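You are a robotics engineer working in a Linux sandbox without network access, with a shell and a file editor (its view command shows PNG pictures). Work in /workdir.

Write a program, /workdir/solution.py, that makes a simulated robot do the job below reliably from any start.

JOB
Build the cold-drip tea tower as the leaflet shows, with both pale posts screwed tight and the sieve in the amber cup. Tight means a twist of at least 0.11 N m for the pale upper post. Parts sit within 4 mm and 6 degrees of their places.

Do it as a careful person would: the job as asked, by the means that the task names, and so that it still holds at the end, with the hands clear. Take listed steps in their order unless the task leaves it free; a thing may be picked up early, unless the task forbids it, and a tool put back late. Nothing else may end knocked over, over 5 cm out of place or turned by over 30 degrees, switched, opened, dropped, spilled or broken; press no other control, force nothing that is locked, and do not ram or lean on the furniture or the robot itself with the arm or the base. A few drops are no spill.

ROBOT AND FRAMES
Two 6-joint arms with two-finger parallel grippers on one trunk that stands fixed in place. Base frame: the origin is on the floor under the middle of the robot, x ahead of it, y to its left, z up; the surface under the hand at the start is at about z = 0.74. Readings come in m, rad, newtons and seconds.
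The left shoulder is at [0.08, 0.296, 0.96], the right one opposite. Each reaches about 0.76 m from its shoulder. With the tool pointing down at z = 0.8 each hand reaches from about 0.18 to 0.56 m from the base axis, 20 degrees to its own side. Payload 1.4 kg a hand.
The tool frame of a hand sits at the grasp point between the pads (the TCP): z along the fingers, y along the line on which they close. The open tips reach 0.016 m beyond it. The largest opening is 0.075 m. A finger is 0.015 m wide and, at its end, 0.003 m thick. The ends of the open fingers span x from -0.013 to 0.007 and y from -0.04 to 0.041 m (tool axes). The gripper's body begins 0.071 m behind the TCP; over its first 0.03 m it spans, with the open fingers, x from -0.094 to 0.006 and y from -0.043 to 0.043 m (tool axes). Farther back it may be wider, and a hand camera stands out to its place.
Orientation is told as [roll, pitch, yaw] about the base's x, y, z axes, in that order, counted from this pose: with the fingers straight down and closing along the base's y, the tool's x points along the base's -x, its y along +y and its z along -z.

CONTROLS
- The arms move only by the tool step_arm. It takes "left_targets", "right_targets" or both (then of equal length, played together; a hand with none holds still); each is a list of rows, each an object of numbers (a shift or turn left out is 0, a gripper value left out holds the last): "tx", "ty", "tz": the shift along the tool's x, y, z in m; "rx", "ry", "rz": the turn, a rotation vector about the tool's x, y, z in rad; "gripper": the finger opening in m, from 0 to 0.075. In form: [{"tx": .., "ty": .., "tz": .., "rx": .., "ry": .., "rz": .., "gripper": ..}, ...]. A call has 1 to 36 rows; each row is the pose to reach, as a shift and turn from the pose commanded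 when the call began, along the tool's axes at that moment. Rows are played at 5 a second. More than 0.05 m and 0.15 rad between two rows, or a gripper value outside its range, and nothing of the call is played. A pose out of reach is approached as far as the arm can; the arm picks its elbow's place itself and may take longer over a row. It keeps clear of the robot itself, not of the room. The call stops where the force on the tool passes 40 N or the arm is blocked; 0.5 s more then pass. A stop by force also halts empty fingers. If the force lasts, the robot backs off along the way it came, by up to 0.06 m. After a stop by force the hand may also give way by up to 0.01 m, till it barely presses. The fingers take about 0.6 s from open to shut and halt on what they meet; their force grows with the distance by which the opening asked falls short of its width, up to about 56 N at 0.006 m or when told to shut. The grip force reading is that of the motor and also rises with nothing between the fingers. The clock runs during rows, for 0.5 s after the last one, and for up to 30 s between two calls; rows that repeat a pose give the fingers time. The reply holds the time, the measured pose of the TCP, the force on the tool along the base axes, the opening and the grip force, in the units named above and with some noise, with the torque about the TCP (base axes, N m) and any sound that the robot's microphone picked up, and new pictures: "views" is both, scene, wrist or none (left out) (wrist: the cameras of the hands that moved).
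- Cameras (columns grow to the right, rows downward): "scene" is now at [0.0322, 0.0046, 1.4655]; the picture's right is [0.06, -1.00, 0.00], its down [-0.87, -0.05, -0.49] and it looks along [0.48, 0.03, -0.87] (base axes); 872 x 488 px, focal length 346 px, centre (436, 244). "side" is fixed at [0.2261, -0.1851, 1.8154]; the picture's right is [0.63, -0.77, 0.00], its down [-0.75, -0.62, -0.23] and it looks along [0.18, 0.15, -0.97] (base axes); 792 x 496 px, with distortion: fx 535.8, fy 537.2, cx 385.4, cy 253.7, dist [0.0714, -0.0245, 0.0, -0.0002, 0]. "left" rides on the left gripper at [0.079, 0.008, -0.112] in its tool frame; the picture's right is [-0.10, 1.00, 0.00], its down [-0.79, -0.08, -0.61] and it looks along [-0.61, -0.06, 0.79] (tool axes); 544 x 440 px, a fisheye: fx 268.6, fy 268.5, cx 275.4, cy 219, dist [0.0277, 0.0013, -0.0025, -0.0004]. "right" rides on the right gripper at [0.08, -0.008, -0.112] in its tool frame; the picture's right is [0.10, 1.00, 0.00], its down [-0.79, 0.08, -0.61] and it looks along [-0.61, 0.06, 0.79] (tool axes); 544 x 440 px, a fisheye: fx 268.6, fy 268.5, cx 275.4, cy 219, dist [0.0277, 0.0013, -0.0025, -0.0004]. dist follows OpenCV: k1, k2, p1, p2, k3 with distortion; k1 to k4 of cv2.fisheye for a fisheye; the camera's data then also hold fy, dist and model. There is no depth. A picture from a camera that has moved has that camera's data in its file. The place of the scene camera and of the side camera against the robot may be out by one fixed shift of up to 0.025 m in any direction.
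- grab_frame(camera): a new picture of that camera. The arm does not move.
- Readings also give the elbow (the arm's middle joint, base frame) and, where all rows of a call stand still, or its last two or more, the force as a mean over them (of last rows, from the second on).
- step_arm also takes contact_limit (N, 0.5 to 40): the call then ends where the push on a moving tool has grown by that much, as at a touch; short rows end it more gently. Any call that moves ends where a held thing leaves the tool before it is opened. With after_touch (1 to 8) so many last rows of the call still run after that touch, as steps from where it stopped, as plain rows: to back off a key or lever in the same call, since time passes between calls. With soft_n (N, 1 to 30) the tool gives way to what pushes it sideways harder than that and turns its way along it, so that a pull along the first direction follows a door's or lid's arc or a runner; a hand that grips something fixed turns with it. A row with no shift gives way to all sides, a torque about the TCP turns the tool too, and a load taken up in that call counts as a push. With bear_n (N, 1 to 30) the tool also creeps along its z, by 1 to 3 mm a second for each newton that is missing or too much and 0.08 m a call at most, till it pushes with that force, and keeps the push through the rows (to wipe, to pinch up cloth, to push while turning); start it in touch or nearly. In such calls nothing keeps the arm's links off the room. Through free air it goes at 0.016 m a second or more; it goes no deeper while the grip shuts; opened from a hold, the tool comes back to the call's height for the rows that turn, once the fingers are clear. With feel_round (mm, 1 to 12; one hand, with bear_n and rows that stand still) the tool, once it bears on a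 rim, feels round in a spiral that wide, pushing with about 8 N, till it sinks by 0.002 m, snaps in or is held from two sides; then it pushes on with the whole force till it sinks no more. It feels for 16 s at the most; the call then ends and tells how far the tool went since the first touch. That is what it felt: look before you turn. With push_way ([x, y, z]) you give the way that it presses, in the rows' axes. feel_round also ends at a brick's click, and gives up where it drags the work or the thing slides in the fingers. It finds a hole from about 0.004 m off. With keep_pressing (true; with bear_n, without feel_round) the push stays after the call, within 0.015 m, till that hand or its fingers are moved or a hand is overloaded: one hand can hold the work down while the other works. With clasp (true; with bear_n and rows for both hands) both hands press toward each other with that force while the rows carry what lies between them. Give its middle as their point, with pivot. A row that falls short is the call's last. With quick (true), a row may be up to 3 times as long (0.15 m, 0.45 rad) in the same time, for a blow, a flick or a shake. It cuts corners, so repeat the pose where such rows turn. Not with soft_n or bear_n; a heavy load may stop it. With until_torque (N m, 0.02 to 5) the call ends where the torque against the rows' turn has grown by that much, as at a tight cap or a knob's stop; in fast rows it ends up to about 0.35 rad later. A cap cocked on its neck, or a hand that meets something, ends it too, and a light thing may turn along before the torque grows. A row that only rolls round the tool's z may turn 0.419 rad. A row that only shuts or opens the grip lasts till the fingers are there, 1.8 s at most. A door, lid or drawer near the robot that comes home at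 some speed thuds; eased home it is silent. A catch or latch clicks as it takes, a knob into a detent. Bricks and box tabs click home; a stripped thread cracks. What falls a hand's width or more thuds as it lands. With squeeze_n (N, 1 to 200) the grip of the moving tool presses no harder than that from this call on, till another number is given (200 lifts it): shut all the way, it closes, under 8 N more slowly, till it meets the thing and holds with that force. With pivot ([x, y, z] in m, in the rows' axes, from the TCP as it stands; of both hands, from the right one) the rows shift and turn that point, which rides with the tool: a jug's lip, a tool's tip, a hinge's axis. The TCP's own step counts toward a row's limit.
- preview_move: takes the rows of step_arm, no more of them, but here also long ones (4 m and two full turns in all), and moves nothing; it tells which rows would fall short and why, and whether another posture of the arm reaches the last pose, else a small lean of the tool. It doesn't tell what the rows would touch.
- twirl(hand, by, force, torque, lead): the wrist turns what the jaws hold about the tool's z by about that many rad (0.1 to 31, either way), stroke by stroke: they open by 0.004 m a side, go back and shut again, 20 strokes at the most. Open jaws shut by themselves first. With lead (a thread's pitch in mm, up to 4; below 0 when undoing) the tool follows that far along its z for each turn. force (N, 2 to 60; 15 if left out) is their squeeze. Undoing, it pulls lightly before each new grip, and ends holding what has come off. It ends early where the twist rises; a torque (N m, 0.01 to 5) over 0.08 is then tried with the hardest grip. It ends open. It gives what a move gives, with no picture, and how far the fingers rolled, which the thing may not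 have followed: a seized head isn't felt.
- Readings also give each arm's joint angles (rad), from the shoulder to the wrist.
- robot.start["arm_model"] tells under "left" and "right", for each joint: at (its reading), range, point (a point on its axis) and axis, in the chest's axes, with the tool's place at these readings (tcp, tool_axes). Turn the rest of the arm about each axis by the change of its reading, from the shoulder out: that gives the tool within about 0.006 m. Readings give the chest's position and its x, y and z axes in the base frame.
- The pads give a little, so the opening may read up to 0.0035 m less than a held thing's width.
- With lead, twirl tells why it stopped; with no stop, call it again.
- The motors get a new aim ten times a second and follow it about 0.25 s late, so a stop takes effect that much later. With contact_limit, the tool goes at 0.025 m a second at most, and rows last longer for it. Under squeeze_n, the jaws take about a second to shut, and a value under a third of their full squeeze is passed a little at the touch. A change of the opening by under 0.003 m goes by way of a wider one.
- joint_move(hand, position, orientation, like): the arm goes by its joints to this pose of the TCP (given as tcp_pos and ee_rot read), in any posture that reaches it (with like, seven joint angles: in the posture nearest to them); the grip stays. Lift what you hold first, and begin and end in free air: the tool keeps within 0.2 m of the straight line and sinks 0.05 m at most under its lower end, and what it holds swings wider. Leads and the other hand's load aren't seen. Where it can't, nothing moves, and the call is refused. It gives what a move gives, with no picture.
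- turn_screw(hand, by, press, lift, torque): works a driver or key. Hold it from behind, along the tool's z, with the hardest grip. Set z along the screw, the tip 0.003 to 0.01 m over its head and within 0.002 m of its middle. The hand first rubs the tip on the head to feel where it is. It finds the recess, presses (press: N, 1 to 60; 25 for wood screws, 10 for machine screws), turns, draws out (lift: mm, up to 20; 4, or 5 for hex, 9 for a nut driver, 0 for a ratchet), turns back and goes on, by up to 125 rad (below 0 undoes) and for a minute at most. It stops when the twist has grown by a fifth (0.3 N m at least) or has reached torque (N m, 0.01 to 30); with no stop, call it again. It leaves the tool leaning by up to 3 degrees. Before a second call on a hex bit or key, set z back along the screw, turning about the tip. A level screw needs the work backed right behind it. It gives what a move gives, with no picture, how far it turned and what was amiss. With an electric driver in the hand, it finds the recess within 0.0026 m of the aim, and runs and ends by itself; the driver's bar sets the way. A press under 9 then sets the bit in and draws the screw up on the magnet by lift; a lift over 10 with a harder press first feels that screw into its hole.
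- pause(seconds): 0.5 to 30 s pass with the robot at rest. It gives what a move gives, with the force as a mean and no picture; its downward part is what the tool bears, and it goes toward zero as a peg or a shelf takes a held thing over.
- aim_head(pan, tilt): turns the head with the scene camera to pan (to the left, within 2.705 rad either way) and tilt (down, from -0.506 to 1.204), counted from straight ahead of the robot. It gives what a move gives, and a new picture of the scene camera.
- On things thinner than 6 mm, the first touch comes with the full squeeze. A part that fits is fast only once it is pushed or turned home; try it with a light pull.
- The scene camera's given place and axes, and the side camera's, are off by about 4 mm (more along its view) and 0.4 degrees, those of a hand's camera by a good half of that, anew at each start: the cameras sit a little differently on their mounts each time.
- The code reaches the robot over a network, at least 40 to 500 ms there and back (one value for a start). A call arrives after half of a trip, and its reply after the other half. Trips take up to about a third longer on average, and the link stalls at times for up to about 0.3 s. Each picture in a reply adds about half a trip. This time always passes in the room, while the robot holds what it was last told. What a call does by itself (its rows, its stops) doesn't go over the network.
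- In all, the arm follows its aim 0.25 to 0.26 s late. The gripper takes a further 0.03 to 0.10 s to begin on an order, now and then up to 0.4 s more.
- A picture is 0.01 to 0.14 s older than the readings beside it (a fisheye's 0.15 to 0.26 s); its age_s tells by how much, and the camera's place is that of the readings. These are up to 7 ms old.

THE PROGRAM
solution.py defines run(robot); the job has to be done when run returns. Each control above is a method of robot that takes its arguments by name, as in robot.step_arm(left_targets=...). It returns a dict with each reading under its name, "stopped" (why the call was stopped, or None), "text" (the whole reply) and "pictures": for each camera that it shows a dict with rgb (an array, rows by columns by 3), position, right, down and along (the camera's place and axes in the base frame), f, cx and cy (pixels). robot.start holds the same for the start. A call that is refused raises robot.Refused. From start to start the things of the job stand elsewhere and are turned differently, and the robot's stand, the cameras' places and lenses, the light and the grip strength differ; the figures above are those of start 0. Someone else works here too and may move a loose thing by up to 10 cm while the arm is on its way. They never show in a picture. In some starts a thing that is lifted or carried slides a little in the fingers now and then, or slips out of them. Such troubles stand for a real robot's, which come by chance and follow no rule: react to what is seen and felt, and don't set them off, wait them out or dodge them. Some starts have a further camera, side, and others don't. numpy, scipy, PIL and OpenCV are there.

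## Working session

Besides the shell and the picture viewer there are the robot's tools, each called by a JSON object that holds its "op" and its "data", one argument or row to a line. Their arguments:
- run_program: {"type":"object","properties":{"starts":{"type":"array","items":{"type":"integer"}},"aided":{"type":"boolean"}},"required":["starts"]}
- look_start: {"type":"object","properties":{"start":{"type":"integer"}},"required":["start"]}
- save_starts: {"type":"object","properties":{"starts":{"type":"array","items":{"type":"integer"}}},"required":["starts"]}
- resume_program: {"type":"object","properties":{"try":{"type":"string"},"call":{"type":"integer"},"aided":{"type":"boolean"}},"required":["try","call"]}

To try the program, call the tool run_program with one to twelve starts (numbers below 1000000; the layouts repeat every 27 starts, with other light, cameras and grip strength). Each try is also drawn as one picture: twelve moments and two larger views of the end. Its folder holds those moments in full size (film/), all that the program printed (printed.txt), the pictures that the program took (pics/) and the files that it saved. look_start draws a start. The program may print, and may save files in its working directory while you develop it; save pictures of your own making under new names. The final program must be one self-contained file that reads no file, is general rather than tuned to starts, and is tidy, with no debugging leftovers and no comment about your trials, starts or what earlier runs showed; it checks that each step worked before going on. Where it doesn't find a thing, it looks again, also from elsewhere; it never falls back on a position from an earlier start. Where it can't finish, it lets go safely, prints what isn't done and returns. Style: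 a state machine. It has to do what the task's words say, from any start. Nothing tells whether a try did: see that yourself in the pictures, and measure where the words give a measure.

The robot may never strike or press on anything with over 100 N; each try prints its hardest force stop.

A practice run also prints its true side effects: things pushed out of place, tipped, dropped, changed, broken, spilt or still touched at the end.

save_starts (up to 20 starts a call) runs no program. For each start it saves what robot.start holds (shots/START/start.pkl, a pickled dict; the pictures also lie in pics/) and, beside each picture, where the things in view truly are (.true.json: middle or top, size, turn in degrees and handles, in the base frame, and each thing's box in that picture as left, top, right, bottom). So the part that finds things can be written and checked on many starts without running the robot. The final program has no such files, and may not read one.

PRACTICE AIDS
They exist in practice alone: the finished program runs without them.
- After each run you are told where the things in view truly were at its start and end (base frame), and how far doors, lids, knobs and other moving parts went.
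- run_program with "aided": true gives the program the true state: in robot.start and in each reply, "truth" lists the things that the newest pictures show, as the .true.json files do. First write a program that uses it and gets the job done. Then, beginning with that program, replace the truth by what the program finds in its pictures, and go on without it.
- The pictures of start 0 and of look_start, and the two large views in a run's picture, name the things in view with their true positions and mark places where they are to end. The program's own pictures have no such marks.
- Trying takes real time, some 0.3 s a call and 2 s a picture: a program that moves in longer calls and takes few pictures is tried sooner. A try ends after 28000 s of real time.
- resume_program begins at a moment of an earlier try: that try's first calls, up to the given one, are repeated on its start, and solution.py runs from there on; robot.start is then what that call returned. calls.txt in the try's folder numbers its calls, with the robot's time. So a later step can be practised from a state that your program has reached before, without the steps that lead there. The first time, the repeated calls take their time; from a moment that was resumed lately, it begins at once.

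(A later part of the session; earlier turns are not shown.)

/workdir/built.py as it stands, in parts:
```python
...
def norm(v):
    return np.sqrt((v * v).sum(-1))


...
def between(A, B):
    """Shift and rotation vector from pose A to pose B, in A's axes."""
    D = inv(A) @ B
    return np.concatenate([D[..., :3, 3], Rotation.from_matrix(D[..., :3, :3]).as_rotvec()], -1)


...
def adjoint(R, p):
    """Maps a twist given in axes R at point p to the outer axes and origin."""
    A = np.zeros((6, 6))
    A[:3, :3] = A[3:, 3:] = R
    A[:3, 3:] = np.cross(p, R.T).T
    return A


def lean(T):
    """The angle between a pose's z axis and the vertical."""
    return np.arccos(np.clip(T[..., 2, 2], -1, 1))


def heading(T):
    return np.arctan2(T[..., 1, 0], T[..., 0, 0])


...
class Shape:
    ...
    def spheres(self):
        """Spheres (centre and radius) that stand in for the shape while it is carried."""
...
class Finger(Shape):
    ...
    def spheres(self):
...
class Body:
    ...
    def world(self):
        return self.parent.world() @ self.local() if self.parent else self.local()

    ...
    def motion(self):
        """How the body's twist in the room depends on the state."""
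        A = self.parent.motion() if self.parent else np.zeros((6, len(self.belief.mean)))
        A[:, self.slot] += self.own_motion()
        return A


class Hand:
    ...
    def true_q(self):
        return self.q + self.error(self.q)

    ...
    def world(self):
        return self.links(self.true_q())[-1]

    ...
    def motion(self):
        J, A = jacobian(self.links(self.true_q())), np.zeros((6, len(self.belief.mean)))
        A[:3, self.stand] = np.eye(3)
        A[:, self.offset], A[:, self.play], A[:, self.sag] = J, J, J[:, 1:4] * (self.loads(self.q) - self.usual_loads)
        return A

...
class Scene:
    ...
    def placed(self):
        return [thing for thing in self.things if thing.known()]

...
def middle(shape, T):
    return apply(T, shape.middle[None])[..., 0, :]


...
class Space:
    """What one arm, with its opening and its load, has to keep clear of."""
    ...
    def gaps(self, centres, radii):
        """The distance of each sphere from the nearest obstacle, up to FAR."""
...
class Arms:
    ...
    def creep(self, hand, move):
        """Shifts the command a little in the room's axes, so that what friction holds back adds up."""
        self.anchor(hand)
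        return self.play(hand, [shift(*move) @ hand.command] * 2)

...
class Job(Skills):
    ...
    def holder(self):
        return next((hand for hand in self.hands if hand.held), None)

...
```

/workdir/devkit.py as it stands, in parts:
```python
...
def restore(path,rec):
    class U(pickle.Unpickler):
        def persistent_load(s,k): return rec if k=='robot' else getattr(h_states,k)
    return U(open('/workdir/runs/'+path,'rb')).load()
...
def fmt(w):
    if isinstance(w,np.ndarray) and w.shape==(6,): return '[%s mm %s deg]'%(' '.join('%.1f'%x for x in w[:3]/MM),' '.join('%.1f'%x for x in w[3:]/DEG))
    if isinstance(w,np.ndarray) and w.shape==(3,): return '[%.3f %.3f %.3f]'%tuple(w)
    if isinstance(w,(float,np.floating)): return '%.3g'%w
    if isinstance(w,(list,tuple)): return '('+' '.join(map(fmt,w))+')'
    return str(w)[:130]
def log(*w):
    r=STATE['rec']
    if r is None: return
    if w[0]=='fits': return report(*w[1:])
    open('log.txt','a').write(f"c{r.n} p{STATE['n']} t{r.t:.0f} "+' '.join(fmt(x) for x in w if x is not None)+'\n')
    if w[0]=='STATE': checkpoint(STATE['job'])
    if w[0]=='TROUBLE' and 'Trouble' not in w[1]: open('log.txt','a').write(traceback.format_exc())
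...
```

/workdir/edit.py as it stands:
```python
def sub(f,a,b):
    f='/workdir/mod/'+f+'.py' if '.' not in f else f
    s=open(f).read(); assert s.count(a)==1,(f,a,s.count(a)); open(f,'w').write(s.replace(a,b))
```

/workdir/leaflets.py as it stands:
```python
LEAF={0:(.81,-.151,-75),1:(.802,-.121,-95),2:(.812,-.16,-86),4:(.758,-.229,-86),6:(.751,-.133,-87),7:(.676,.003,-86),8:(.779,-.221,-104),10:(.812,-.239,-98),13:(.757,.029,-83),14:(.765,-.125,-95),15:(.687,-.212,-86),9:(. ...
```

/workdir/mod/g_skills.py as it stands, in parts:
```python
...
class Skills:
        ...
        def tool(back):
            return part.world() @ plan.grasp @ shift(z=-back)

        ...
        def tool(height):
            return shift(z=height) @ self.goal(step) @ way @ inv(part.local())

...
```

View /workdir/tmp/m.png

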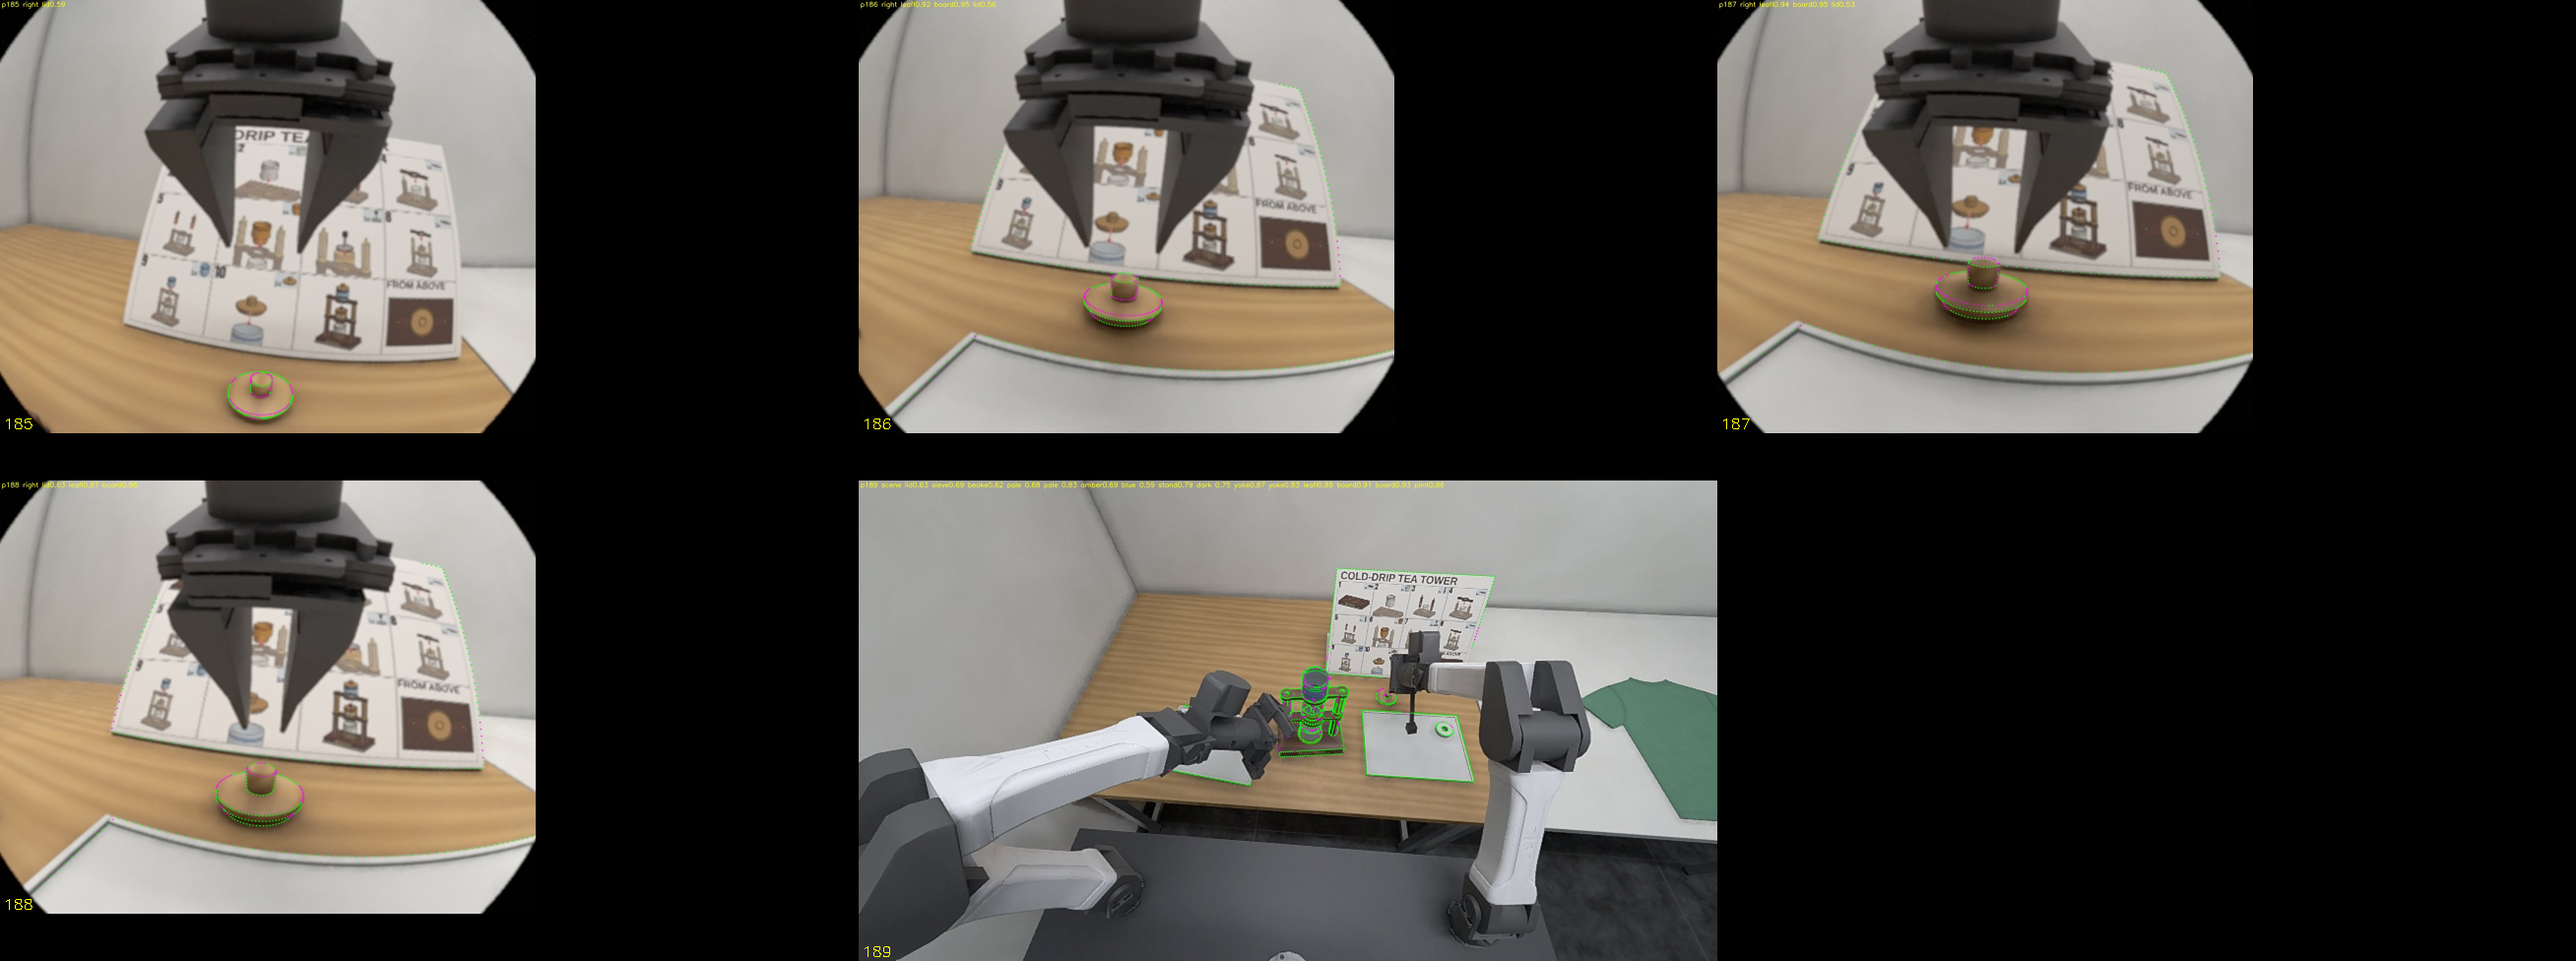

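```bash
cd /workdir; cat > an33.py <<'EOF'
from devkit import *
run=sys.argv[1]
for ck in sys.argv[2:]:
    j=restore(f'{run}/ck/{ck}.pkl',None); p=j.plan.part; h=j.plan.hand
    print(ck,'part',np.round(middle(p.shape,p.world()),4),'plinth',np.round(j.built['plinth'].world()[:3,3],4),'tool in part',np.round((inv(p.world())@h.world())[:3,3]*1e3,1),'plan',np.round(j.plan.grasp[:3,3]*1e3,1),'miss',fmt(between(p.world()@j.plan.grasp,h.world())),'gap',h.gap)
    A=adjoint(np.eye(3),-p.world()[:3,3])@(p.motion()-h.motion()); C=A@j.scene.belief.cov@A.T; R=h.world()[:3,:3]; print('   rel sigma tool axes',np.round(np.sqrt(np.diag(R.T@C[:3,:3]@R))*1e3,2))
EOF
python3 an33.py 026_start119 666 680 690 707; grep -h "held " runs/02[456]_start*/log.txt | awk '{print $5,$6,$7,$8,$10,$11,$12}' | sed 's/[][]//g' | awk '{k=sprintf("%.3f",$1); n[k]++; x[k]+=$2; z[k]+=$4; xx[k]+=$2*$2; zz[k]+=$4*$4} END{for(k in n) printf "%s n=%d x %.1f rms %.1f z %.1f rms %.1f\n",k,n[k],x[k]/n[k],sqrt(xx[k]/n[k]),z[k]/n[k],sqrt(zz[k]/n[k])}' | sort
```

```text
666 part [ 0.65 -0.25  0.75] plinth [ 0.47 -0.02  0.74] tool in part [ 151.9 -251.4  295.5] plan [ 3.6 -1.  30.5] miss [-40.2 203.5 -334.5 mm -23.8 -2.9 -25.6 deg] gap 0.0747
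   rel sigma tool axes [1.58 1.11 2.09]
680 part [ 0.64 -0.25  0.75] plinth [ 0.47 -0.02  0.74] tool in part [ 1.3 -0.4 33.7] plan [ 3.6 -1.  30.5] miss [-4.0 0.0 -0.5 mm 0.2 -0.4 -0.0 deg] gap 0.0002
   rel sigma tool axes [0.39 0.21 0.92]
690 part [ 0.62 -0.25  0.75] plinth [ 0.47 -0.02  0.74] tool in part [-22.  -3.  74.] plan [-3.3 -1.9 30.5] miss [-18.9 8.4 -42.5 mm 15.8 2.5 16.1 deg] gap 0.0181
   rel sigma tool axes [0.99 0.63 0.68]
707 part [ 0.62 -0.25  0.78] plinth [ 0.47 -0.02  0.74] tool in part [-3.1 -2.  34.5] plan [-3.3 -1.9 30.5] miss [-2.8 -0.2 -2.7 mm -0.1 -0.8 0.1 deg] gap 0.0182
   rel sigma tool axes [0.33 0.16 0.64]
0.000 n=2 x 0.0 rms 0.0 z 0.5 rms 0.7
0.013 n=6 x 0.5 rms 1.2 z -1.1 rms 1.7
0.014 n=11 x 0.4 rms 0.8 z -0.2 rms 0.5
0.018 n=14 x 0.1 rms 1.1 z -0.2 rms 0.9
0.019 n=2 x 0.4 rms 0.5 z -0.3 rms 0.4
0.020 n=39 x 0.4 rms 0.8 z -0.1 rms 0.5
0.021 n=33 x 0.5 rms 0.9 z 0.1 rms 0.5
0.026 n=1 x 0.4 rms 0.4 z -0.1 rms 0.1
0.027 n=2 x 0.8 rms 0.8 z -0.1 rms 0.2
0.052 n=2 x -0.5 rms 1.3 z 0.1 rms 0.2
0.053 n=28 x 0.5 rms 1.0 z -0.2 rms 0.7
0.054 n=8 x -0.5 rms 1.3 z 0.2 rms 0.4
0.057 n=14 x 0.5 rms 0.7 z -0.2 rms 0.4
0.058 n=25 x 0.5 rms 0.8 z -0.3 rms 0.7
0.059 n=9 x 0.6 rms 0.7 z -0.0 rms 0.1
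```

```bash
cd /workdir; python3 - <<'EOF'
from edit import sub
sub('g_skills','''        miss = between(tool(0), hand.world()) * [1, 0, 1, 0, 1, 0]
''','''        for _ in range(3):
            short = tool(0)[:3, 3] - hand.world()[:3, 3]
            log("short", between(tool(0), hand.world()))
            if norm(short) < 1.8 * MM or arms.creep(hand, 0.7 * short):
                break
        miss = between(tool(0), hand.world()) * [1, 0, 1, 0, 1, 0]
''')
EOF
python3 fake.py 22
```

```text
22 left 0 t899 cpu20 r-0.6 l-0.4 l-0.4 l-0.4 l-0.4 l-0.4 r-0.6 r-0.4 l-0.6 r-0.4 r-0.6 ['left 0.5 90 45', 'left -0.212 45 45'] []
```

{"op": "run_program", "data": {
  "starts": [319,348,376,393,428,432]
}}

```text
start 319: the program ran to its end; ended at 1305 s after 654 calls; force stops 0; side effects: none; picture: runs/027_start319/film.png
truly, at the start (base frame, m): tower plinth middle [0.41, 0.03, 0.755], turned 174.0 degrees; dark lower post middle [0.508, 0.4, 0.811], turned -100.0 degrees; dark lower post middle [0.498, 0.341, 0.811], turned -100.0 degrees; wooden yoke middle [0.405, 0.369, 0.754], turned 125.0 degrees; wooden yoke middle [0.626, 0.311, 0.746], turned 75.0 degrees; glass beaker middle [0.624, -0.071, 0.769], turned 94.0 degrees; amber brewing cup middle [0.418, -0.303, 0.778], turned 78.0 degrees; steel sieve middle [0.32, -0.267, 0.765], turned -66.0 degrees; blue water flask middle [0.534, -0.085, 0.784], turned 83.0 degrees; wooden flask lid middle [0.627, -0.236, 0.754], turned 180.0 degrees; pale upper post middle [0.487, 0.272, 0.795], turned 80.0 degrees; pale upper post middle [0.476, 0.213, 0.795], turned 80.0 degrees; glassware board middle [0.466, -0.208, 0.75], turned -90.0 degrees; post board middle [0.428, 0.318, 0.753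], turned -100.0 degrees
truly, at the end (base frame, m): tower plinth middle [0.41, 0.03, 0.755], turned 174.0 degrees; dark lower post middle [0.348, 0.037, 0.81], turned 172.0 degrees; dark lower post middle [0.472, 0.024, 0.81], turned 173.0 degrees; wooden yoke middle [0.41, 0.03, 0.852], turned 174.0 degrees; wooden yoke middle [0.41, 0.031, 0.942], turned -6.0 degrees; glass beaker middle [0.41, 0.032, 0.795], turned 91.0 degrees; amber brewing cup middle [0.411, 0.029, 0.866], turned -140.0 degrees; steel sieve middle [0.412, 0.029, 0.887], turned -61.0 degrees; blue water flask middle [0.41, 0.031, 0.961], turned 101.0 degrees; wooden flask lid middle [0.41, 0.032, 1.005], turned -143.0 degrees; pale upper post middle [0.348, 0.037, 0.905], turned 25.0 degrees; pale upper post middle [0.472, 0.024, 0.905], turned -5.0 degrees; post board middle [0.428, 0.318, 0.753], turned -100.0 degrees; glassware board middle [0.466, -0.208, 0.75], turned -90.0 degrees
done: beaker
done: first dark post
done: second dark post
done: lower yoke
done: first pale post
done: second pale post
done: amber cup
done: sieve
done: upper yoke
done: blue flask
done: lid

start 348: the program ran to its end; ended at 1162 s after 672 calls; force stops 0; side effects: none; picture: runs/027_start348/film.png
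truly, at the start (base frame, m): tower plinth middle [0.441, 0.065, 0.755], turned -49.0 degrees; dark lower post middle [0.481, 0.427, 0.811], turned -90.0 degrees; dark lower post middle [0.481, 0.367, 0.811], turned -90.0 degrees; wooden yoke middle [0.259, 0.306, 0.746], turned -102.0 degrees; wooden yoke middle [0.464, 0.509, 0.746], turned 5.0 degrees; glass beaker middle [0.268, -0.102, 0.769], turned -138.0 degrees; amber brewing cup middle [0.419, -0.264, 0.778], turned 157.0 degrees; steel sieve middle [0.429, -0.124, 0.773], turned 60.0 degrees; blue water flask middle [0.521, -0.436, 0.768], turned 104.0 degrees; wooden flask lid middle [0.273, 0.074, 0.754], turned 86.0 degrees; pale upper post middle [0.481, 0.297, 0.795], turned 90.0 degrees; pale upper post middle [0.481, 0.237, 0.795], turned 90.0 degrees; post board middle [0.416, 0.332, 0.753], turned -90.0 degrees; glassware board middle [0.467, -0.227, 0.75], turned -84.0 degrees
truly, at the end (base frame, m): tower plinth middle [0.441, 0.065, 0.755], turned -49.0 degrees; dark lower post middle [0.482, 0.019, 0.81], turned -140.0 degrees; dark lower post middle [0.4, 0.112, 0.81], turned -141.0 degrees; wooden yoke middle [0.441, 0.065, 0.942], turned -49.0 degrees; wooden yoke middle [0.441, 0.065, 0.852], turned -49.0 degrees; glass beaker middle [0.442, 0.064, 0.795], turned -91.0 degrees; amber brewing cup middle [0.441, 0.065, 0.866], turned -117.0 degrees; steel sieve middle [0.443, 0.066, 0.887], turned 122.0 degrees; blue water flask middle [0.442, 0.065, 0.961], turned -157.0 degrees; wooden flask lid middle [0.442, 0.066, 1.005], turned 139.0 degrees; pale upper post middle [0.482, 0.019, 0.905], turned 89.0 degrees; pale upper post middle [0.4, 0.112, 0.905], turned 40.0 degrees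; post board middle [0.416, 0.332, 0.753], turned -90.0 degrees; glassware board middle [0.467, -0.227, 0.75], turned -84.0 degrees
done: beaker
done: first dark post
done: second dark post
trouble: not where it was: yoke
done: lower yoke
done: first pale post
done: second pale post
done: amber cup
done: sieve
done: upper yoke
done: blue flask
done: lid

start 376: the program ran to its end; ended at 1186 s after 668 calls; force stops 0; side effects: none; picture: runs/027_start376/film.png
truly, at the start (base frame, m): tower plinth middle [0.492, 0.154, 0.755], turned -18.0 degrees; dark lower post middle [0.449, 0.542, 0.811], turned -85.0 degrees; dark lower post middle [0.455, 0.482, 0.811], turned -85.0 degrees; wooden yoke middle [0.288, 0.237, 0.746], turned 142.0 degrees; wooden yoke middle [0.362, 0.407, 0.754], turned -94.0 degrees; glass beaker middle [0.396, -0.031, 0.777], turned 149.0 degrees; amber brewing cup middle [0.571, -0.077, 0.77], turned -136.0 degrees; steel sieve middle [0.341, 0.108, 0.765], turned -63.0 degrees; blue water flask middle [0.268, -0.123, 0.776], turned 131.0 degrees; wooden flask lid middle [0.263, -0.021, 0.754], turned -28.0 degrees; pale upper post middle [0.462, 0.412, 0.795], turned 95.0 degrees; pale upper post middle [0.467, 0.353, 0.795], turned 95.0 degrees; glassware board middle [0.416, -0.108, 0.75], turned -90.0 degrees; post board middle [0.394, 0.441, 0.753], turned -85.0 degrees
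truly, at the end (base frame, m): tower plinth middle [0.492, 0.154, 0.755], turned -18.0 degrees; dark lower post middle [0.434, 0.173, 0.81], turned 161.0 degrees; dark lower post middle [0.551, 0.135, 0.81], turned -109.0 degrees; wooden yoke middle [0.492, 0.153, 0.852], turned 162.0 degrees; wooden yoke middle [0.493, 0.154, 0.942], turned 162.0 degrees; glass beaker middle [0.495, 0.154, 0.795], turned 153.0 degrees; amber brewing cup middle [0.491, 0.153, 0.866], turned -145.0 degrees; steel sieve middle [0.491, 0.153, 0.887], turned -33.0 degrees; blue water flask middle [0.493, 0.153, 0.961], turned -166.0 degrees; wooden flask lid middle [0.494, 0.154, 1.005], turned 56.0 degrees; pale upper post middle [0.434, 0.173, 0.905], turned 59.0 degrees; pale upper post middle [0.551, 0.135, 0.905], turned 13.0 degrees; post board middle [0.394, 0.441, 0.753], turned -85.0 degrees
done: beaker
done: first dark post
done: second dark post
done: lower yoke
done: first pale post
done: second pale post
done: amber cup
done: sieve
done: upper yoke
done: blue flask
done: lid

start 393: the program ran to its end; ended at 1365 s after 723 calls; force stops 0; side effects: none; picture: runs/027_start393/film.png
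truly, at the start (base frame, m): tower plinth middle [0.427, -0.036, 0.755], turned -67.0 degrees; dark lower post middle [0.431, 0.327, 0.811], turned -90.0 degrees; dark lower post middle [0.431, 0.267, 0.811], turned -90.0 degrees; wooden yoke middle [0.191, 0.177, 0.746], turned 108.0 degrees; wooden yoke middle [0.366, 0.267, 0.754], turned -90.0 degrees; glass beaker middle [0.262, -0.369, 0.777], turned -77.0 degrees; amber brewing cup middle [0.514, -0.232, 0.77], turned -125.0 degrees; steel sieve middle [0.523, -0.45, 0.765], turned 68.0 degrees; blue water flask middle [0.205, -0.115, 0.768], turned 86.0 degrees; wooden flask lid middle [0.367, -0.469, 0.756], turned -88.0 degrees; pale upper post middle [0.431, 0.197, 0.795], turned 90.0 degrees; pale upper post middle [0.431, 0.137, 0.795], turned 90.0 degrees; post board middle [0.366, 0.232, 0.753], turned -90.0 degrees; glassware board middle [0.308, -0.313, 0.75], turned -81.0 degrees; tower leaflet middle [0.687, -0.212, 0.873], turned -86.0 degrees
truly, at the end (base frame, m): tower plinth middle [0.427, -0.036, 0.755], turned -67.0 degrees; dark lower post middle [0.403, 0.021, 0.81], turned -69.0 degrees; dark lower post middle [0.451, -0.093, 0.81], turned -159.0 degrees; wooden yoke middle [0.427, -0.035, 0.942], turned -67.0 degrees; wooden yoke middle [0.426, -0.036, 0.852], turned -67.0 degrees; glass beaker middle [0.426, -0.035, 0.795], turned 169.0 degrees; amber brewing cup middle [0.427, -0.036, 0.866], turned -169.0 degrees; steel sieve middle [0.427, -0.036, 0.887], turned 112.0 degrees; blue water flask middle [0.428, -0.035, 0.961], turned 2.0 degrees; wooden flask lid middle [0.428, -0.034, 1.005], turned 33.0 degrees; pale upper post middle [0.403, 0.021, 0.905], turned 80.0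 degrees; pale upper post middle [0.451, -0.093, 0.905], turned 23.0 degrees; glassware board middle [0.308, -0.313, 0.75], turned -81.0 degrees; post board middle [0.366, 0.232, 0.753], turned -90.0 degrees
done: beaker
done: first dark post
done: second dark post
done: lower yoke
done: first pale post
done: second pale post
done: amber cup
done: sieve
done: upper yoke
trouble: the hand met something on its way to the blue flask
done: blue flask
done: lid

start 428: the program ran to its end; ended at 1345 s after 647 calls; force stops 0; side effects: none; picture: runs/027_start428/film.png
truly, at the start (base frame, m): tower plinth middle [0.431, 0.021, 0.755], turned -49.0 degrees; dark lower post middle [0.556, 0.376, 0.811], turned -100.0 degrees; dark lower post middle [0.546, 0.317, 0.811], turned -100.0 degrees; wooden yoke middle [0.409, 0.27, 0.754], turned -100.0 degrees; wooden yoke middle [0.482, 0.328, 0.754], turned -100.0 degrees; glass beaker middle [0.55, -0.438, 0.769], turned 14.0 degrees; amber brewing cup middle [0.707, 0.02, 0.77], turned -37.0 degrees; steel sieve middle [0.35, -0.154, 0.765], turned 131.0 degrees; blue water flask middle [0.661, -0.24, 0.776], turned 71.0 degrees; wooden flask lid middle [0.447, -0.33, 0.762], turned -163.0 degrees; pale upper post middle [0.534, 0.248, 0.795], turned 80.0 degrees; pale upper post middle [0.524, 0.189, 0.795], turned 80.0 degrees; glassware board middle [0.516, -0.258, 0.75], turned -90.0 degrees; post board middle [0.476, 0.294, 0.753], turned -100.0 degrees
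truly, at the end (base frame, m): tower plinth middle [0.431, 0.021, 0.755], turned -49.0 degrees; dark lower post middle [0.39, 0.068, 0.81], turned 129.0 degrees; dark lower post middle [0.472, -0.026, 0.81], turned -141.0 degrees; wooden yoke middle [0.432, 0.021, 0.942], turned -49.0 degrees; wooden yoke middle [0.43, 0.021, 0.852], turned -49.0 degrees; glass beaker middle [0.431, 0.023, 0.795], turned 68.0 degrees; amber brewing cup middle [0.431, 0.021, 0.866], turned 5.0 degrees; steel sieve middle [0.43, 0.022, 0.887], turned 82.0 degrees; blue water flask middle [0.432, 0.021, 0.961], turned 100.0 degrees; wooden flask lid middle [0.432, 0.021, 1.005], turned -65.0 degrees; pale upper post middle [0.39, 0.068, 0.905], turned 42.0 degrees; pale upper post middle [0.472, -0.026, 0.905], turned 41.0 degrees; post board middle [0.476, 0.294, 0.753], turned -100.0 degrees; glassware board middle [0.516, -0.258, 0.75], turned -90.0 degrees
done: beaker
done: first dark post
done: second dark post
done: lower yoke
done: first pale post
done: second pale post
done: amber cup
done: sieve
done: upper yoke
done: blue flask
done: lid

start 432: the program ran to its end; ended at 1648 s after 848 calls; force stops 0; side effects: none; picture: runs/027_start432/film.png
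truly, at the start (base frame, m): tower plinth middle [0.559, 0.061, 0.755], turned 113.0 degrees; dark lower post middle [0.531, 0.427, 0.811], turned -90.0 degrees; dark lower post middle [0.531, 0.367, 0.811], turned -90.0 degrees; wooden yoke middle [0.29, 0.253, 0.746], turned -103.0 degrees; wooden yoke middle [0.701, 0.307, 0.746], turned 91.0 degrees; glass beaker middle [0.595, -0.122, 0.769], turned 115.0 degrees; amber brewing cup middle [0.321, -0.096, 0.77], turned -152.0 degrees; steel sieve middle [0.617, -0.26, 0.765], turned 74.0 degrees; blue water flask middle [0.432, -0.284, 0.776], turned 86.0 degrees; wooden flask lid middle [0.351, 0.104, 0.754], turned -153.0 degrees; pale upper post middle [0.531, 0.297, 0.795], turned 90.0 degrees; pale upper post middle [0.531, 0.237, 0.795], turned 90.0 degrees; post board middle [0.466, 0.332, 0.753], turned -90.0 degrees; glassware board middle [0.466, -0.208, 0.75], turned -90.0 degrees
truly, at the end (base frame, m): tower plinth middle [0.559, 0.061, 0.755], turned 113.0 degrees; dark lower post middle [0.534, 0.118, 0.81], turned -158.0 degrees; dark lower post middle [0.583, 0.005, 0.81], turned -158.0 degrees; wooden yoke middle [0.558, 0.061, 0.852], turned -67.0 degrees; wooden yoke middle [0.559, 0.062, 0.942], turned 113.0 degrees; glass beaker middle [0.56, 0.062, 0.795], turned 136.0 degrees; amber brewing cup middle [0.558, 0.061, 0.866], turned -48.0 degrees; steel sieve middle [0.56, 0.061, 0.887], turned 139.0 degrees; blue water flask middle [0.56, 0.063, 0.961], turned 171.0 degrees; wooden flask lid middle [0.56, 0.063, 1.005], turned -98.0 degrees; pale upper post middle [0.534, 0.118, 0.905], turned 51.0 degrees; pale upper post middle [0.583, 0.005, 0.905], turned 40.0 degrees; post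 board middle [0.466, 0.332, 0.753], turned -90.0 degrees; glassware board middle [0.466, -0.208, 0.75], turned -90.0 degrees
done: beaker
done: first dark post
done: second dark post
trouble: the yoke slipped
done: lower yoke
done: first pale post
done: second pale post
done: amber cup
done: sieve
done: upper yoke
trouble: the blue flask does not go in
trouble: the blue flask slipped
done: blue flask
trouble: no grasp brings the lid to its place
done: lid
```

```bash
cd /workdir; for s in 348 393; do echo "== $s"; grep -B7 -A9 TROUBLE runs/027_start$s/log.txt | cut -c1-200; done
```

```text
== 348
c150 p48 t243 STATE CHOOSE lower yoke
c152 p49 t246 plan left -0.554 30 0.0595 False
c152 p49 t246 STATE TAKE lower yoke
c157 p51 t254 approach 0.06 True [-47.2 -0.1 -144.4 mm 1.3 0.4 -0.7 deg]
c160 p52 t258 approach 0.03 True [0.5 -0.9 -60.9 mm -0.1 0.2 -0.1 deg]
c163 p52 t261 again yoke -0.284
c163 p53 t261 low (yoke l 0.166 0.864)
c163 p53 t261 TROUBLE Trouble('not where it was: yoke')
c163 p53 t261 STATE RECOVER lower yoke
c164 p53 t264 STATE SURVEY lower yoke
c168 p53 t265 find yoke 0.802 True ([0.521 0.525 0.745] 0.25)
c168 p56 t265 doubted () cpu 152
c168 p56 t265 STATE CHOOSE lower yoke
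c170 p57 t275 plan left -0.438 30 0.0595 False
c170 p57 t275 STATE TAKE lower yoke
c175 p59 t282 approach 0.06 True [-48.3 0.9 -145.5 mm -0.4 -0.1 0.0 deg]
c178 p60 t286 approach 0.03 True [1.0 0.3 -59.6 mm 0.0 -0.0 0.0 deg]
== 393
c605 p161 t1177 STATE CHOOSE blue flask
c607 p162 t1181 plan left -1.35 61 0.0575 False
c607 p162 t1181 STATE TAKE blue flask
c613 p164 t1195 approach 0.06 True [-39.6 -28.7 -138.4 mm -0.8 -0.0 -0.6 deg]
c616 p165 t1200 approach 0.03 True [1.0 0.5 -60.3 mm -0.3 0.2 0.0 deg]
c619 p166 t1203 approach 0.008 True [0.9 -0.3 -30.6 mm 0.4 0.0 0.1 deg]
c621 p166 t1206 KEY left hand out of reach, approached as far as the arm can row 1 (row 1: the arm would meet the robot's body; short by 0.006 m and 0.0 rad)
c621 p166 t1206 TROUBLE Trouble('the hand met something on its way to the blue flask')
c621 p166 t1206 STATE RECOVER blue flask
c624 p166 t1211 STATE SURVEY blue flask
c628 p166 t1212 find blue flask 0.635 True ([0.204 -0.116 0.769] 90)
c628 p169 t1212 doubted () cpu 260
c628 p169 t1212 STATE CHOOSE blue flask
c630 p170 t1221 plan left -1.29 64 0.0575 False
c630 p170 t1221 STATE TAKE blue flask
c635 p172 t1227 approach 0.06 True [-38.7 -29.9 -135.4 mm -0.9 -0.4 -0.1 deg]
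c638 p173 t1231 approach 0.03 True [-1.1 1.1 -59.2 mm -0.7 -0.2 -0.2 deg]
```

```bash
cd /workdir; f=runs/027_start432/log.txt; grep -n TROUBLE $f; a=$(grep -n "STATE CHOOSE lower yoke" $f | head -1 | cut -d: -f1); sed -n "$a,+42p" $f | cut -c1-210; echo ...; a=$(grep -n "STATE CHOOSE blue flask" $f | head -1 | cut -d: -f1); sed -n "$a,\$p" $f | cut -c1-260
```

```text
86:c176 p57 t347 TROUBLE Trouble('the yoke slipped')
277:c696 p178 t1373 TROUBLE Trouble('the blue flask does not go in')
302:c739 p189 t1453 TROUBLE Trouble('the blue flask slipped')
325:c798 p207 t1554 TROUBLE Trouble('no grasp brings the lid to its place')
c155 p51 t304 STATE CHOOSE lower yoke
c157 p52 t307 plan left -0.817 30 0.0595 False
c157 p52 t307 STATE TAKE lower yoke
c162 p54 t318 approach 0.06 True [-46.7 -1.2 -142.6 mm 0.3 0.6 -0.4 deg]
c165 p55 t322 approach 0.03 True [0.7 -1.5 -60.5 mm 0.3 -0.2 0.1 deg]
c168 p56 t326 approach 0.008 True [0.4 -0.1 -30.9 mm -0.2 -0.3 -0.0 deg]
c170 p56 t330 short [-0.0 -0.0 -0.4 mm 0.0 -0.1 -0.1 deg]
c174 p57 t335 in hand (0.77 0.728)
c174 p57 t335 held 0.058 [0.1 0.2 -0.0 mm 0.0 0.2 -0.2 deg]
c174 p57 t335 STATE DELIVER lower yoke
c176 p57 t347 stop step_arm stopped in row 14 (left hand): the held thing left the tool; the commanded pose is now the measured one
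c176 p57 t347 KEY heard thud
c176 p57 t347 KEY stopped in row 14 (left hand) the held thing left the tool; the commanded pose is now the measured one
c176 p57 t347 TROUBLE Trouble('the yoke slipped')
c176 p57 t347 STATE RECOVER lower yoke
c178 p57 t351 STATE SURVEY lower yoke
c182 p57 t353 find yoke 0.832 True ([0.405 0.224 0.755] 1.31)
c182 p60 t353 doubted () cpu 164
c182 p60 t353 STATE CHOOSE lower yoke
c184 p61 t366 plan left -0.703 38 0.0595 False
c184 p61 t366 STATE TAKE lower yoke
c190 p63 t376 approach 0.06 True [-59.9 -3.6 -128.4 mm 0.0 1.1 -0.6 deg]
c193 p64 t380 approach 0.03 True [-1.0 0.8 -60.6 mm 0.1 -0.1 0.1 deg]
c196 p65 t384 approach 0.008 True [1.5 -1.1 -29.8 mm -0.0 0.2 -0.3 deg]
c198 p65 t388 short [0.9 -0.9 0.4 mm -0.0 -0.1 -0.1 deg]
c202 p66 t394 in hand (0.712 0.673)
c202 p66 t394 held 0.0585 [0.5 0.1 0.6 mm -0.3 -0.4 -0.0 deg]
c202 p66 t394 STATE DELIVER lower yoke
c208 p68 t407 in hand (0.74 0.7)
c213 p70 t417 above (True True True) [-1.6 0.4 31.7 mm 0.1 0.2 -0.2 deg]
c223 p70 t429 feed -1.0,0.1,29.9/31.0 -0.4,-0.1,27.8/29.0 0.6,-0.6,25.6/27.0 -0.1,-0.1,23.7/25.0 -0.6,-0.4,21.8/23.0 0.2,-0.8,17.5/18.0 0.3,0.0,12.5/13.0 -0.1,-0.2,7.0/8.0 0.8,-0.1,2.3/3.0 0.7,-0.7,0.1/0.7
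c226 p72 t430 seated [0.9 0.2 0.4 mm 0.0 -0.1 -0.4 deg]
c228 p72 t436 STATE INSPECT lower yoke
c231 p74 t437 inspect True [0.6 0.1 0.3 mm 0.3 -0.1 -0.3 deg]
c231 p74 t437 STATE CHOOSE first pale post
c233 p75 t441 plan left -0.603 45 0.021 False
c233 p75 t441 STATE TAKE first pale post
c238 p77 t448 approach 0.06 True [-36.3 1.5 -98.5 mm 1.2 0.5 0.8 deg]
c241 p78 t452 approach 0.03 True [-0.2 1.5 -60.2 mm -0.5 0.0 -0.7 deg]
c244 p79 t456 approach 0.008 True [2.3 -2.4 -29.6 mm -1.0 0.2 -0.6 deg]
c246 p79 t461 short [1.7 0.5 -0.5 mm -0.2 -0.0 0.1 deg]
c247 p79 t462 short [-0.8 0.1 -0.2 mm -0.1 -0.3 0.1 deg]
c251 p80 t467 in hand (0.82 0.78)
...
c600 p160 t1238 STATE CHOOSE blue flask
c602 p161 t1241 plan right -1.42 52 0.0575 True
c602 p161 t1241 STATE TAKE blue flask
c607 p163 t1254 approach 0.06 True [-56.3 -23.3 -125.7 mm -0.2 -0.9 0.3 deg]
c610 p164 t1259 approach 0.03 True [-0.1 -0.7 -60.1 mm 0.2 0.0 0.2 deg]
c613 p165 t1263 approach 0.008 True [1.6 -0.1 -30.0 mm 0.2 0.1 0.1 deg]
c615 p165 t1267 short [1.6 0.2 -0.3 mm 0.2 0.2 0.1 deg]
c619 p166 t1272 in hand (0.658 0.617)
c619 p166 t1272 held 0.0571 [0.0 -0.0 -0.4 mm -0.2 -0.4 -0.2 deg]
c619 p166 t1272 STATE DELIVER blue flask
c619 p166 t1272 STATE SET_ASIDE blue flask
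c623 p167 t1286 in hand (0.709 0.67)
c627 p168 t1292 above (False True) [0.2 5.9 1.0 mm -0.2 -0.2 -0.3 deg]
c637 p168 t1304 feed 0.7,1.1,6.0/5.1 0.3,1.9,5.8/3.6 -0.4,2.4,6.5/3.1 -0.0,2.0,6.5/2.6 0.4,1.8,6.6/2.1 0.3,1.4,6.6/1.6 0.1,1.2,6.6/0.5 0.4,0.7,6.7/0.1 0.2,0.7,6.8/-0.1 -0.4,0.4,7.2/-0.3
c639 p169 t1305 seated [1.5 7.5 -1.5 mm 1.4 1.0 2.9 deg]
c642 p170 t1309 in hand (0.727 0.689)
c646 p171 t1314 above (False True) [2.3 5.5 1.5 mm -0.3 -0.2 0.1 deg]
c656 p171 t1326 feed 0.7,0.4,5.9/5.4 0.5,0.8,5.7/3.4 -0.1,2.0,5.7/1.4 -0.0,2.2,5.8/0.9 0.5,1.9,6.2/0.4 0.7,1.8,6.0/0.3 0.7,1.8,6.2/-0.2 0.6,1.4,6.7/-0.3 0.3,1.6,6.8/-0.1 0.3,-0.0,6.8/-0.3
c658 p172 t1328 seated [1.9 6.8 0.6 mm 1.1 -0.1 2.5 deg]
c661 p173 t1331 in hand (0.736 0.695)
c665 p174 t1337 above (False True) [0.7 5.4 1.4 mm -0.2 -0.1 -0.4 deg]
c675 p174 t1349 feed 1.0,0.5,5.4/4.5 1.0,1.9,5.5/2.7 0.9,2.5,5.4/2.2 0.7,2.5,5.6/1.7 0.5,2.3,6.2/1.2 0.6,2.2,6.2/0.7 0.0,1.8,6.8/0.2 0.1,0.5,7.0/0.3 0.0,0.4,7.0/0.2 -0.3,-0.4,6.6/-0.1
c677 p175 t1350 seated [1.2 6.8 -0.0 mm 0.9 -0.1 2.5 deg]
c680 p176 t1354 in hand (0.734 0.693)
c684 p177 t1359 above (False True) [2.1 5.8 0.2 mm -0.1 -0.1 -0.2 deg]
c693 p177 t1370 feed 0.0,0.3,5.9/4.1 0.5,1.0,5.6/2.1 -0.3,2.3,5.8/0.3 1.5,1.7,6.1/0.2 1.0,1.7,6.1/0.2 0.0,2.1,6.8/-0.1 0.6,1.6,7.0/0.3 0.7,1.5,6.9/0.2 -0.4,0.5,7.1/-0.2
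c695 p178 t1371 seated [1.4 6.8 -0.9 mm 1.0 0.3 2.7 deg]
c696 p178 t1373 TROUBLE Trouble('the blue flask does not go in')
c696 p178 t1373 STATE RECOVER blue flask
c700 p179 t1380 in hand (0.711 0.672)
c700 p179 t1380 STATE SURVEY blue flask
c700 p179 t1380 STATE DELIVER blue flask
c700 p179 t1380 STATE SET_ASIDE blue flask
c703 p180 t1393 in hand (0.689 0.648)
c707 p181 t1399 above (True True) [-0.5 4.0 2.5 mm -0.3 -0.3 -0.0 deg]
c711 p181 t1404 feed -0.7,-1.9,2.7/3.5 -0.5,-0.0,1.7/3.0 -0.4,0.4,1.2/1.3 -0.3,0.3,1.0/0.1
c713 p182 t1405 seated [-0.6 1.1 0.6 mm -0.5 -0.1 -0.2 deg]
c715 p182 t1411 STATE INSPECT blue flask
c717 p183 t1412 inspect True [33.2 132.5 -155.4 mm 54.9 -102.7 -111.9 deg]
c717 p183 t1412 STATE CHOOSE blue flask
c719 p184 t1415 plan left -0.586 70 0.0575 False
c719 p184 t1415 STATE TAKE blue flask
c725 p186 t1429 approach 0.06 True [23.1 22.4 -136.7 mm 0.0 0.0 0.1 deg]
c728 p187 t1434 approach 0.03 True [-0.3 1.5 -61.8 mm 0.1 -0.2 -0.0 deg]
c731 p188 t1438 approach 0.008 True [-0.4 -0.4 -32.3 mm -0.2 -0.3 0.0 deg]
c733 p188 t1442 short [-1.1 0.3 -2.8 mm -0.1 -0.2 0.1 deg]
c734 p188 t1443 short [0.0 1.5 -0.9 mm -0.3 -0.3 -0.1 deg]
c738 p189 t1449 in hand (0.584 0.547)
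c738 p189 t1449 held 0.0573 [-0.1 0.1 -2.4 mm -0.2 -0.7 0.4 deg]
c738 p189 t1449 STATE DELIVER blue flask
c739 p189 t1453 stop step_arm stopped in row 8 (left hand): the held thing left the tool; the commanded pose is now the measured one
c739 p189 t1453 KEY stopped in row 8 (left hand) the held thing left the tool; the commanded pose is now the measured one
c739 p189 t1453 TROUBLE Trouble('the blue flask slipped')
c739 p189 t1453 STATE RECOVER blue flask
c741 p189 t1457 STATE SURVEY blue flask
c745 p189 t1458 find blue flask 0.551 True ([0.411 -0.040 0.771] 75.2)
c745 p192 t1458 doubted () cpu 290
c745 p192 t1458 STATE CHOOSE blue flask
c747 p193 t1478 plan left -0.512 61 0.0575 False
c747 p193 t1478 STATE TAKE blue flask
c753 p195 t1486 approach 0.06 True [11.6 44.3 -135.1 mm 1.2 0.2 0.9 deg]
c756 p196 t1491 approach 0.03 True [0.5 0.3 -60.3 mm 0.5 -0.2 0.3 deg]
c759 p197 t1495 approach 0.008 True [-1.0 0.7 -32.0 mm 1.2 -0.0 0.8 deg]
c761 p197 t1499 short [-0.2 -0.6 1.0 mm -0.0 0.2 0.3 deg]
c765 p198 t1504 in hand (0.657 0.618)
c765 p198 t1504 held 0.0574 [0.1 0.0 1.3 mm 0.1 -0.5 -0.1 deg]
c765 p198 t1504 STATE DELIVER blue flask
c771 p200 t1518 in hand (0.71 0.673)
c776 p202 t1528 above (True True) [-2.2 3.2 25.8 mm 0.8 0.5 -0.1 deg]
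c788 p202 t1542 feed -0.9,1.1,23.3/25.3 -0.9,1.2,21.8/24.2 -0.7,0.3,20.7/23.2 0.8,-0.2,20.8/21.2 0.3,-0.5,17.7/19.2 0.5,0.0,13.8/14.2 0.8,0.4,8.8/9.2 4.3,-0.4,7.8/4.2 6.5,-0.3,7.2/0.8 7.6,-0.3,7.4/0.2 2.0,-0.6,2.8/2.1 -0.2,-0.9,1.2/-0.6
c791 p204 t1544 seated [0.3 0.7 0.8 mm 0.5 -0.1 0.2 deg]
c793 p204 t1549 STATE INSPECT blue flask
c796 p206 t1550 inspect True [0.6 0.0 0.5 mm 0.5 0.3 -74.8 deg]
c796 p206 t1550 STATE CHOOSE lid
c798 p207 t1554 plan left -inf 0 0.0185 False
c798 p207 t1554 TROUBLE Trouble('no grasp brings the lid to its place')
c798 p207 t1554 STATE RECOVER lid
c799 p207 t1558 STATE SURVEY lid
c803 p207 t1559 find lid 0.72 True ([0.353 0.104 0.754] 0.0145)
c803 p210 t1559 doubted () cpu 315
c803 p210 t1559 STATE CHOOSE lid
c805 p211 t1574 plan left -0.712 45 0.0185 False
c805 p211 t1574 STATE TAKE lid
c810 p213 t1583 approach 0.06 True [-62.8 -0.9 -126.0 mm -0.1 0.1 -0.1 deg]
c813 p214 t1588 approach 0.03 True [0.9 -0.2 -61.8 mm -0.1 0.1 -0.1 deg]
c816 p215 t1592 approach 0.008 True [-1.1 0.9 -29.9 mm -0.0 0.3 0.0 deg]
c818 p215 t1596 short [0.7 -1.8 0.5 mm 0.2 0.1 0.1 deg]
c819 p215 t1598 short [0.2 0.2 0.1 mm 0.0 -0.0 0.1 deg]
c823 p216 t1603 in hand (0.73 0.696)
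c823 p216 t1603 held 0.0184 [-0.9 0.1 1.5 mm -0.3 -0.6 0.3 deg]
c823 p216 t1603 STATE DELIVER lid
c828 p218 t1613 in hand (0.72 0.676)
c833 p220 t1622 above (True True) [1.0 0.8 9.6 mm 0.6 -0.0 0.2 deg]
c838 p220 t1628 feed 0.1,1.1,8.0/8.1 -0.1,0.3,6.0/6.4 -0.0,0.8,3.6/4.4 0.4,-0.1,0.7/0.7 0.5,-0.1,0.7/-0.0
c841 p222 t1629 seated [0.3 -0.6 0.6 mm 0.4 -0.2 0.4 deg]
c843 p222 t1635 STATE INSPECT lid
c846 p224 t1636 inspect True [0.6 -0.1 0.2 mm 0.0 -0.2 30.4 deg]
c846 p224 t1636 STATE CHOOSE ()
c846 p224 t1636 STATE FINISH ()
c848 p224 t1648 END cpu 327 rss 392
```

```bash
cd /workdir; cat ov.py; python3 ov.py 027_start432 3 0.5 166-169 181 190-192; python3 - <<'EOF'
import sys; sys.argv=['x']
from devkit import *
j=restore('027_start432/ck/619.pkl',None); print(np.round(j.stopover,3)); 
for t in j.scene.placed(): print(t.name,np.round(t.world()[:3,3],4),round(lean(t.world())/DEG,1),round(heading(t.world())/DEG))
j=restore('027_start432/ck/696.pkl',None); h=j.holder(); print(np.round(h.held.world(),3)); s=Space(j.scene,h,h.gap); c,r=s.spheres(h.true_q()); g=s.gaps(c,r); k=np.argsort(g)[:8]; print(k,len(g),g[k]*1e3,c[k])
EOF
```

```text
# usage: ov.py run cols scale n[:l,t,w,h] ...   (crop in overlay pixels)
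from dev import *
ims=[]
for a in sys.argv[4:]:
    n,*c=a.split(':')
    for k in (range(*map(int,n.split('-'))) if '-' in n else [int(n)]):
        im=cv2.imread(f'runs/{sys.argv[1]}/ov/{k}.jpg')[...,::-1]
        if c: l,t,w,h=map(int,c[0].split(',')); im=im[t:t+h,l:l+w]
        im=cv2.resize(im,None,fx=float(sys.argv[3]),fy=float(sys.argv[3]),interpolation=cv2.INTER_AREA); cv2.putText(im,str(k),(3,im.shape[0]-5),0,.5,(255,255,0),1); ims.append(im)
tile(ims,int(sys.argv[2]))
[[ 0.64 -0.    0.77  0.25]
 [ 0.77  0.   -0.64  0.35]
 [ 0.    1.    0.    0.77]
 [ 0.    0.    0.    1.  ]]
plinth [0.56 0.06 0.74] 0.0 -67
board [ 0.47 -0.21  0.74] 0.4 -90
board [0.47 0.33 0.74] 0.5 -90
leaflet [ 0.81 -0.15  0.74] 0.2 -75
yoke [0.56 0.06 0.85] 0.2 -67
yoke [0.56 0.06 0.94] 0.2 113
dark post [0.58 0.   0.75] 0.2 -157
dark post [0.54 0.12 0.75] 0.3 -159
rack [0.47 0.33 0.74] 0.5 -90
stand [ 0.47 -0.21  0.74] 0.4 -90
blue flask [ 0.47 -0.29  0.81] 88.8 -95
amber cup [0.56 0.06 0.84] 0.1 38
pale post [0.54 0.12 0.86] 0.2 -131
pale post [0.58 0.   0.86] 0.2 -140
beaker [0.56 0.06 0.77] 0.3 153
sieve [0.56 0.06 0.86] 0.6 38
lid [0.35 0.1  0.76] 178.7 -117
[[ 0.61 -0.18  0.77  0.25]
 [ 0.73 -0.23 -0.64  0.35]
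 [ 0.29  0.96 -0.01  0.78]
 [ 0.    0.    0.    1.  ]]
[155 154 153 152 151 175 174 173] 203 [7.01 7.11 7.22 7.32 7.42 7.97 8.08 8.18] [[0.3  0.31 0.75]
 [0.3  0.31 0.75]
 [0.29 0.32 0.75]
 [0.28 0.33 0.75]
 [0.27 0.33 0.75]
 [0.3  0.3  0.75]
 [0.29 0.31 0.75]
 [0.28 0.31 0.75]]
```

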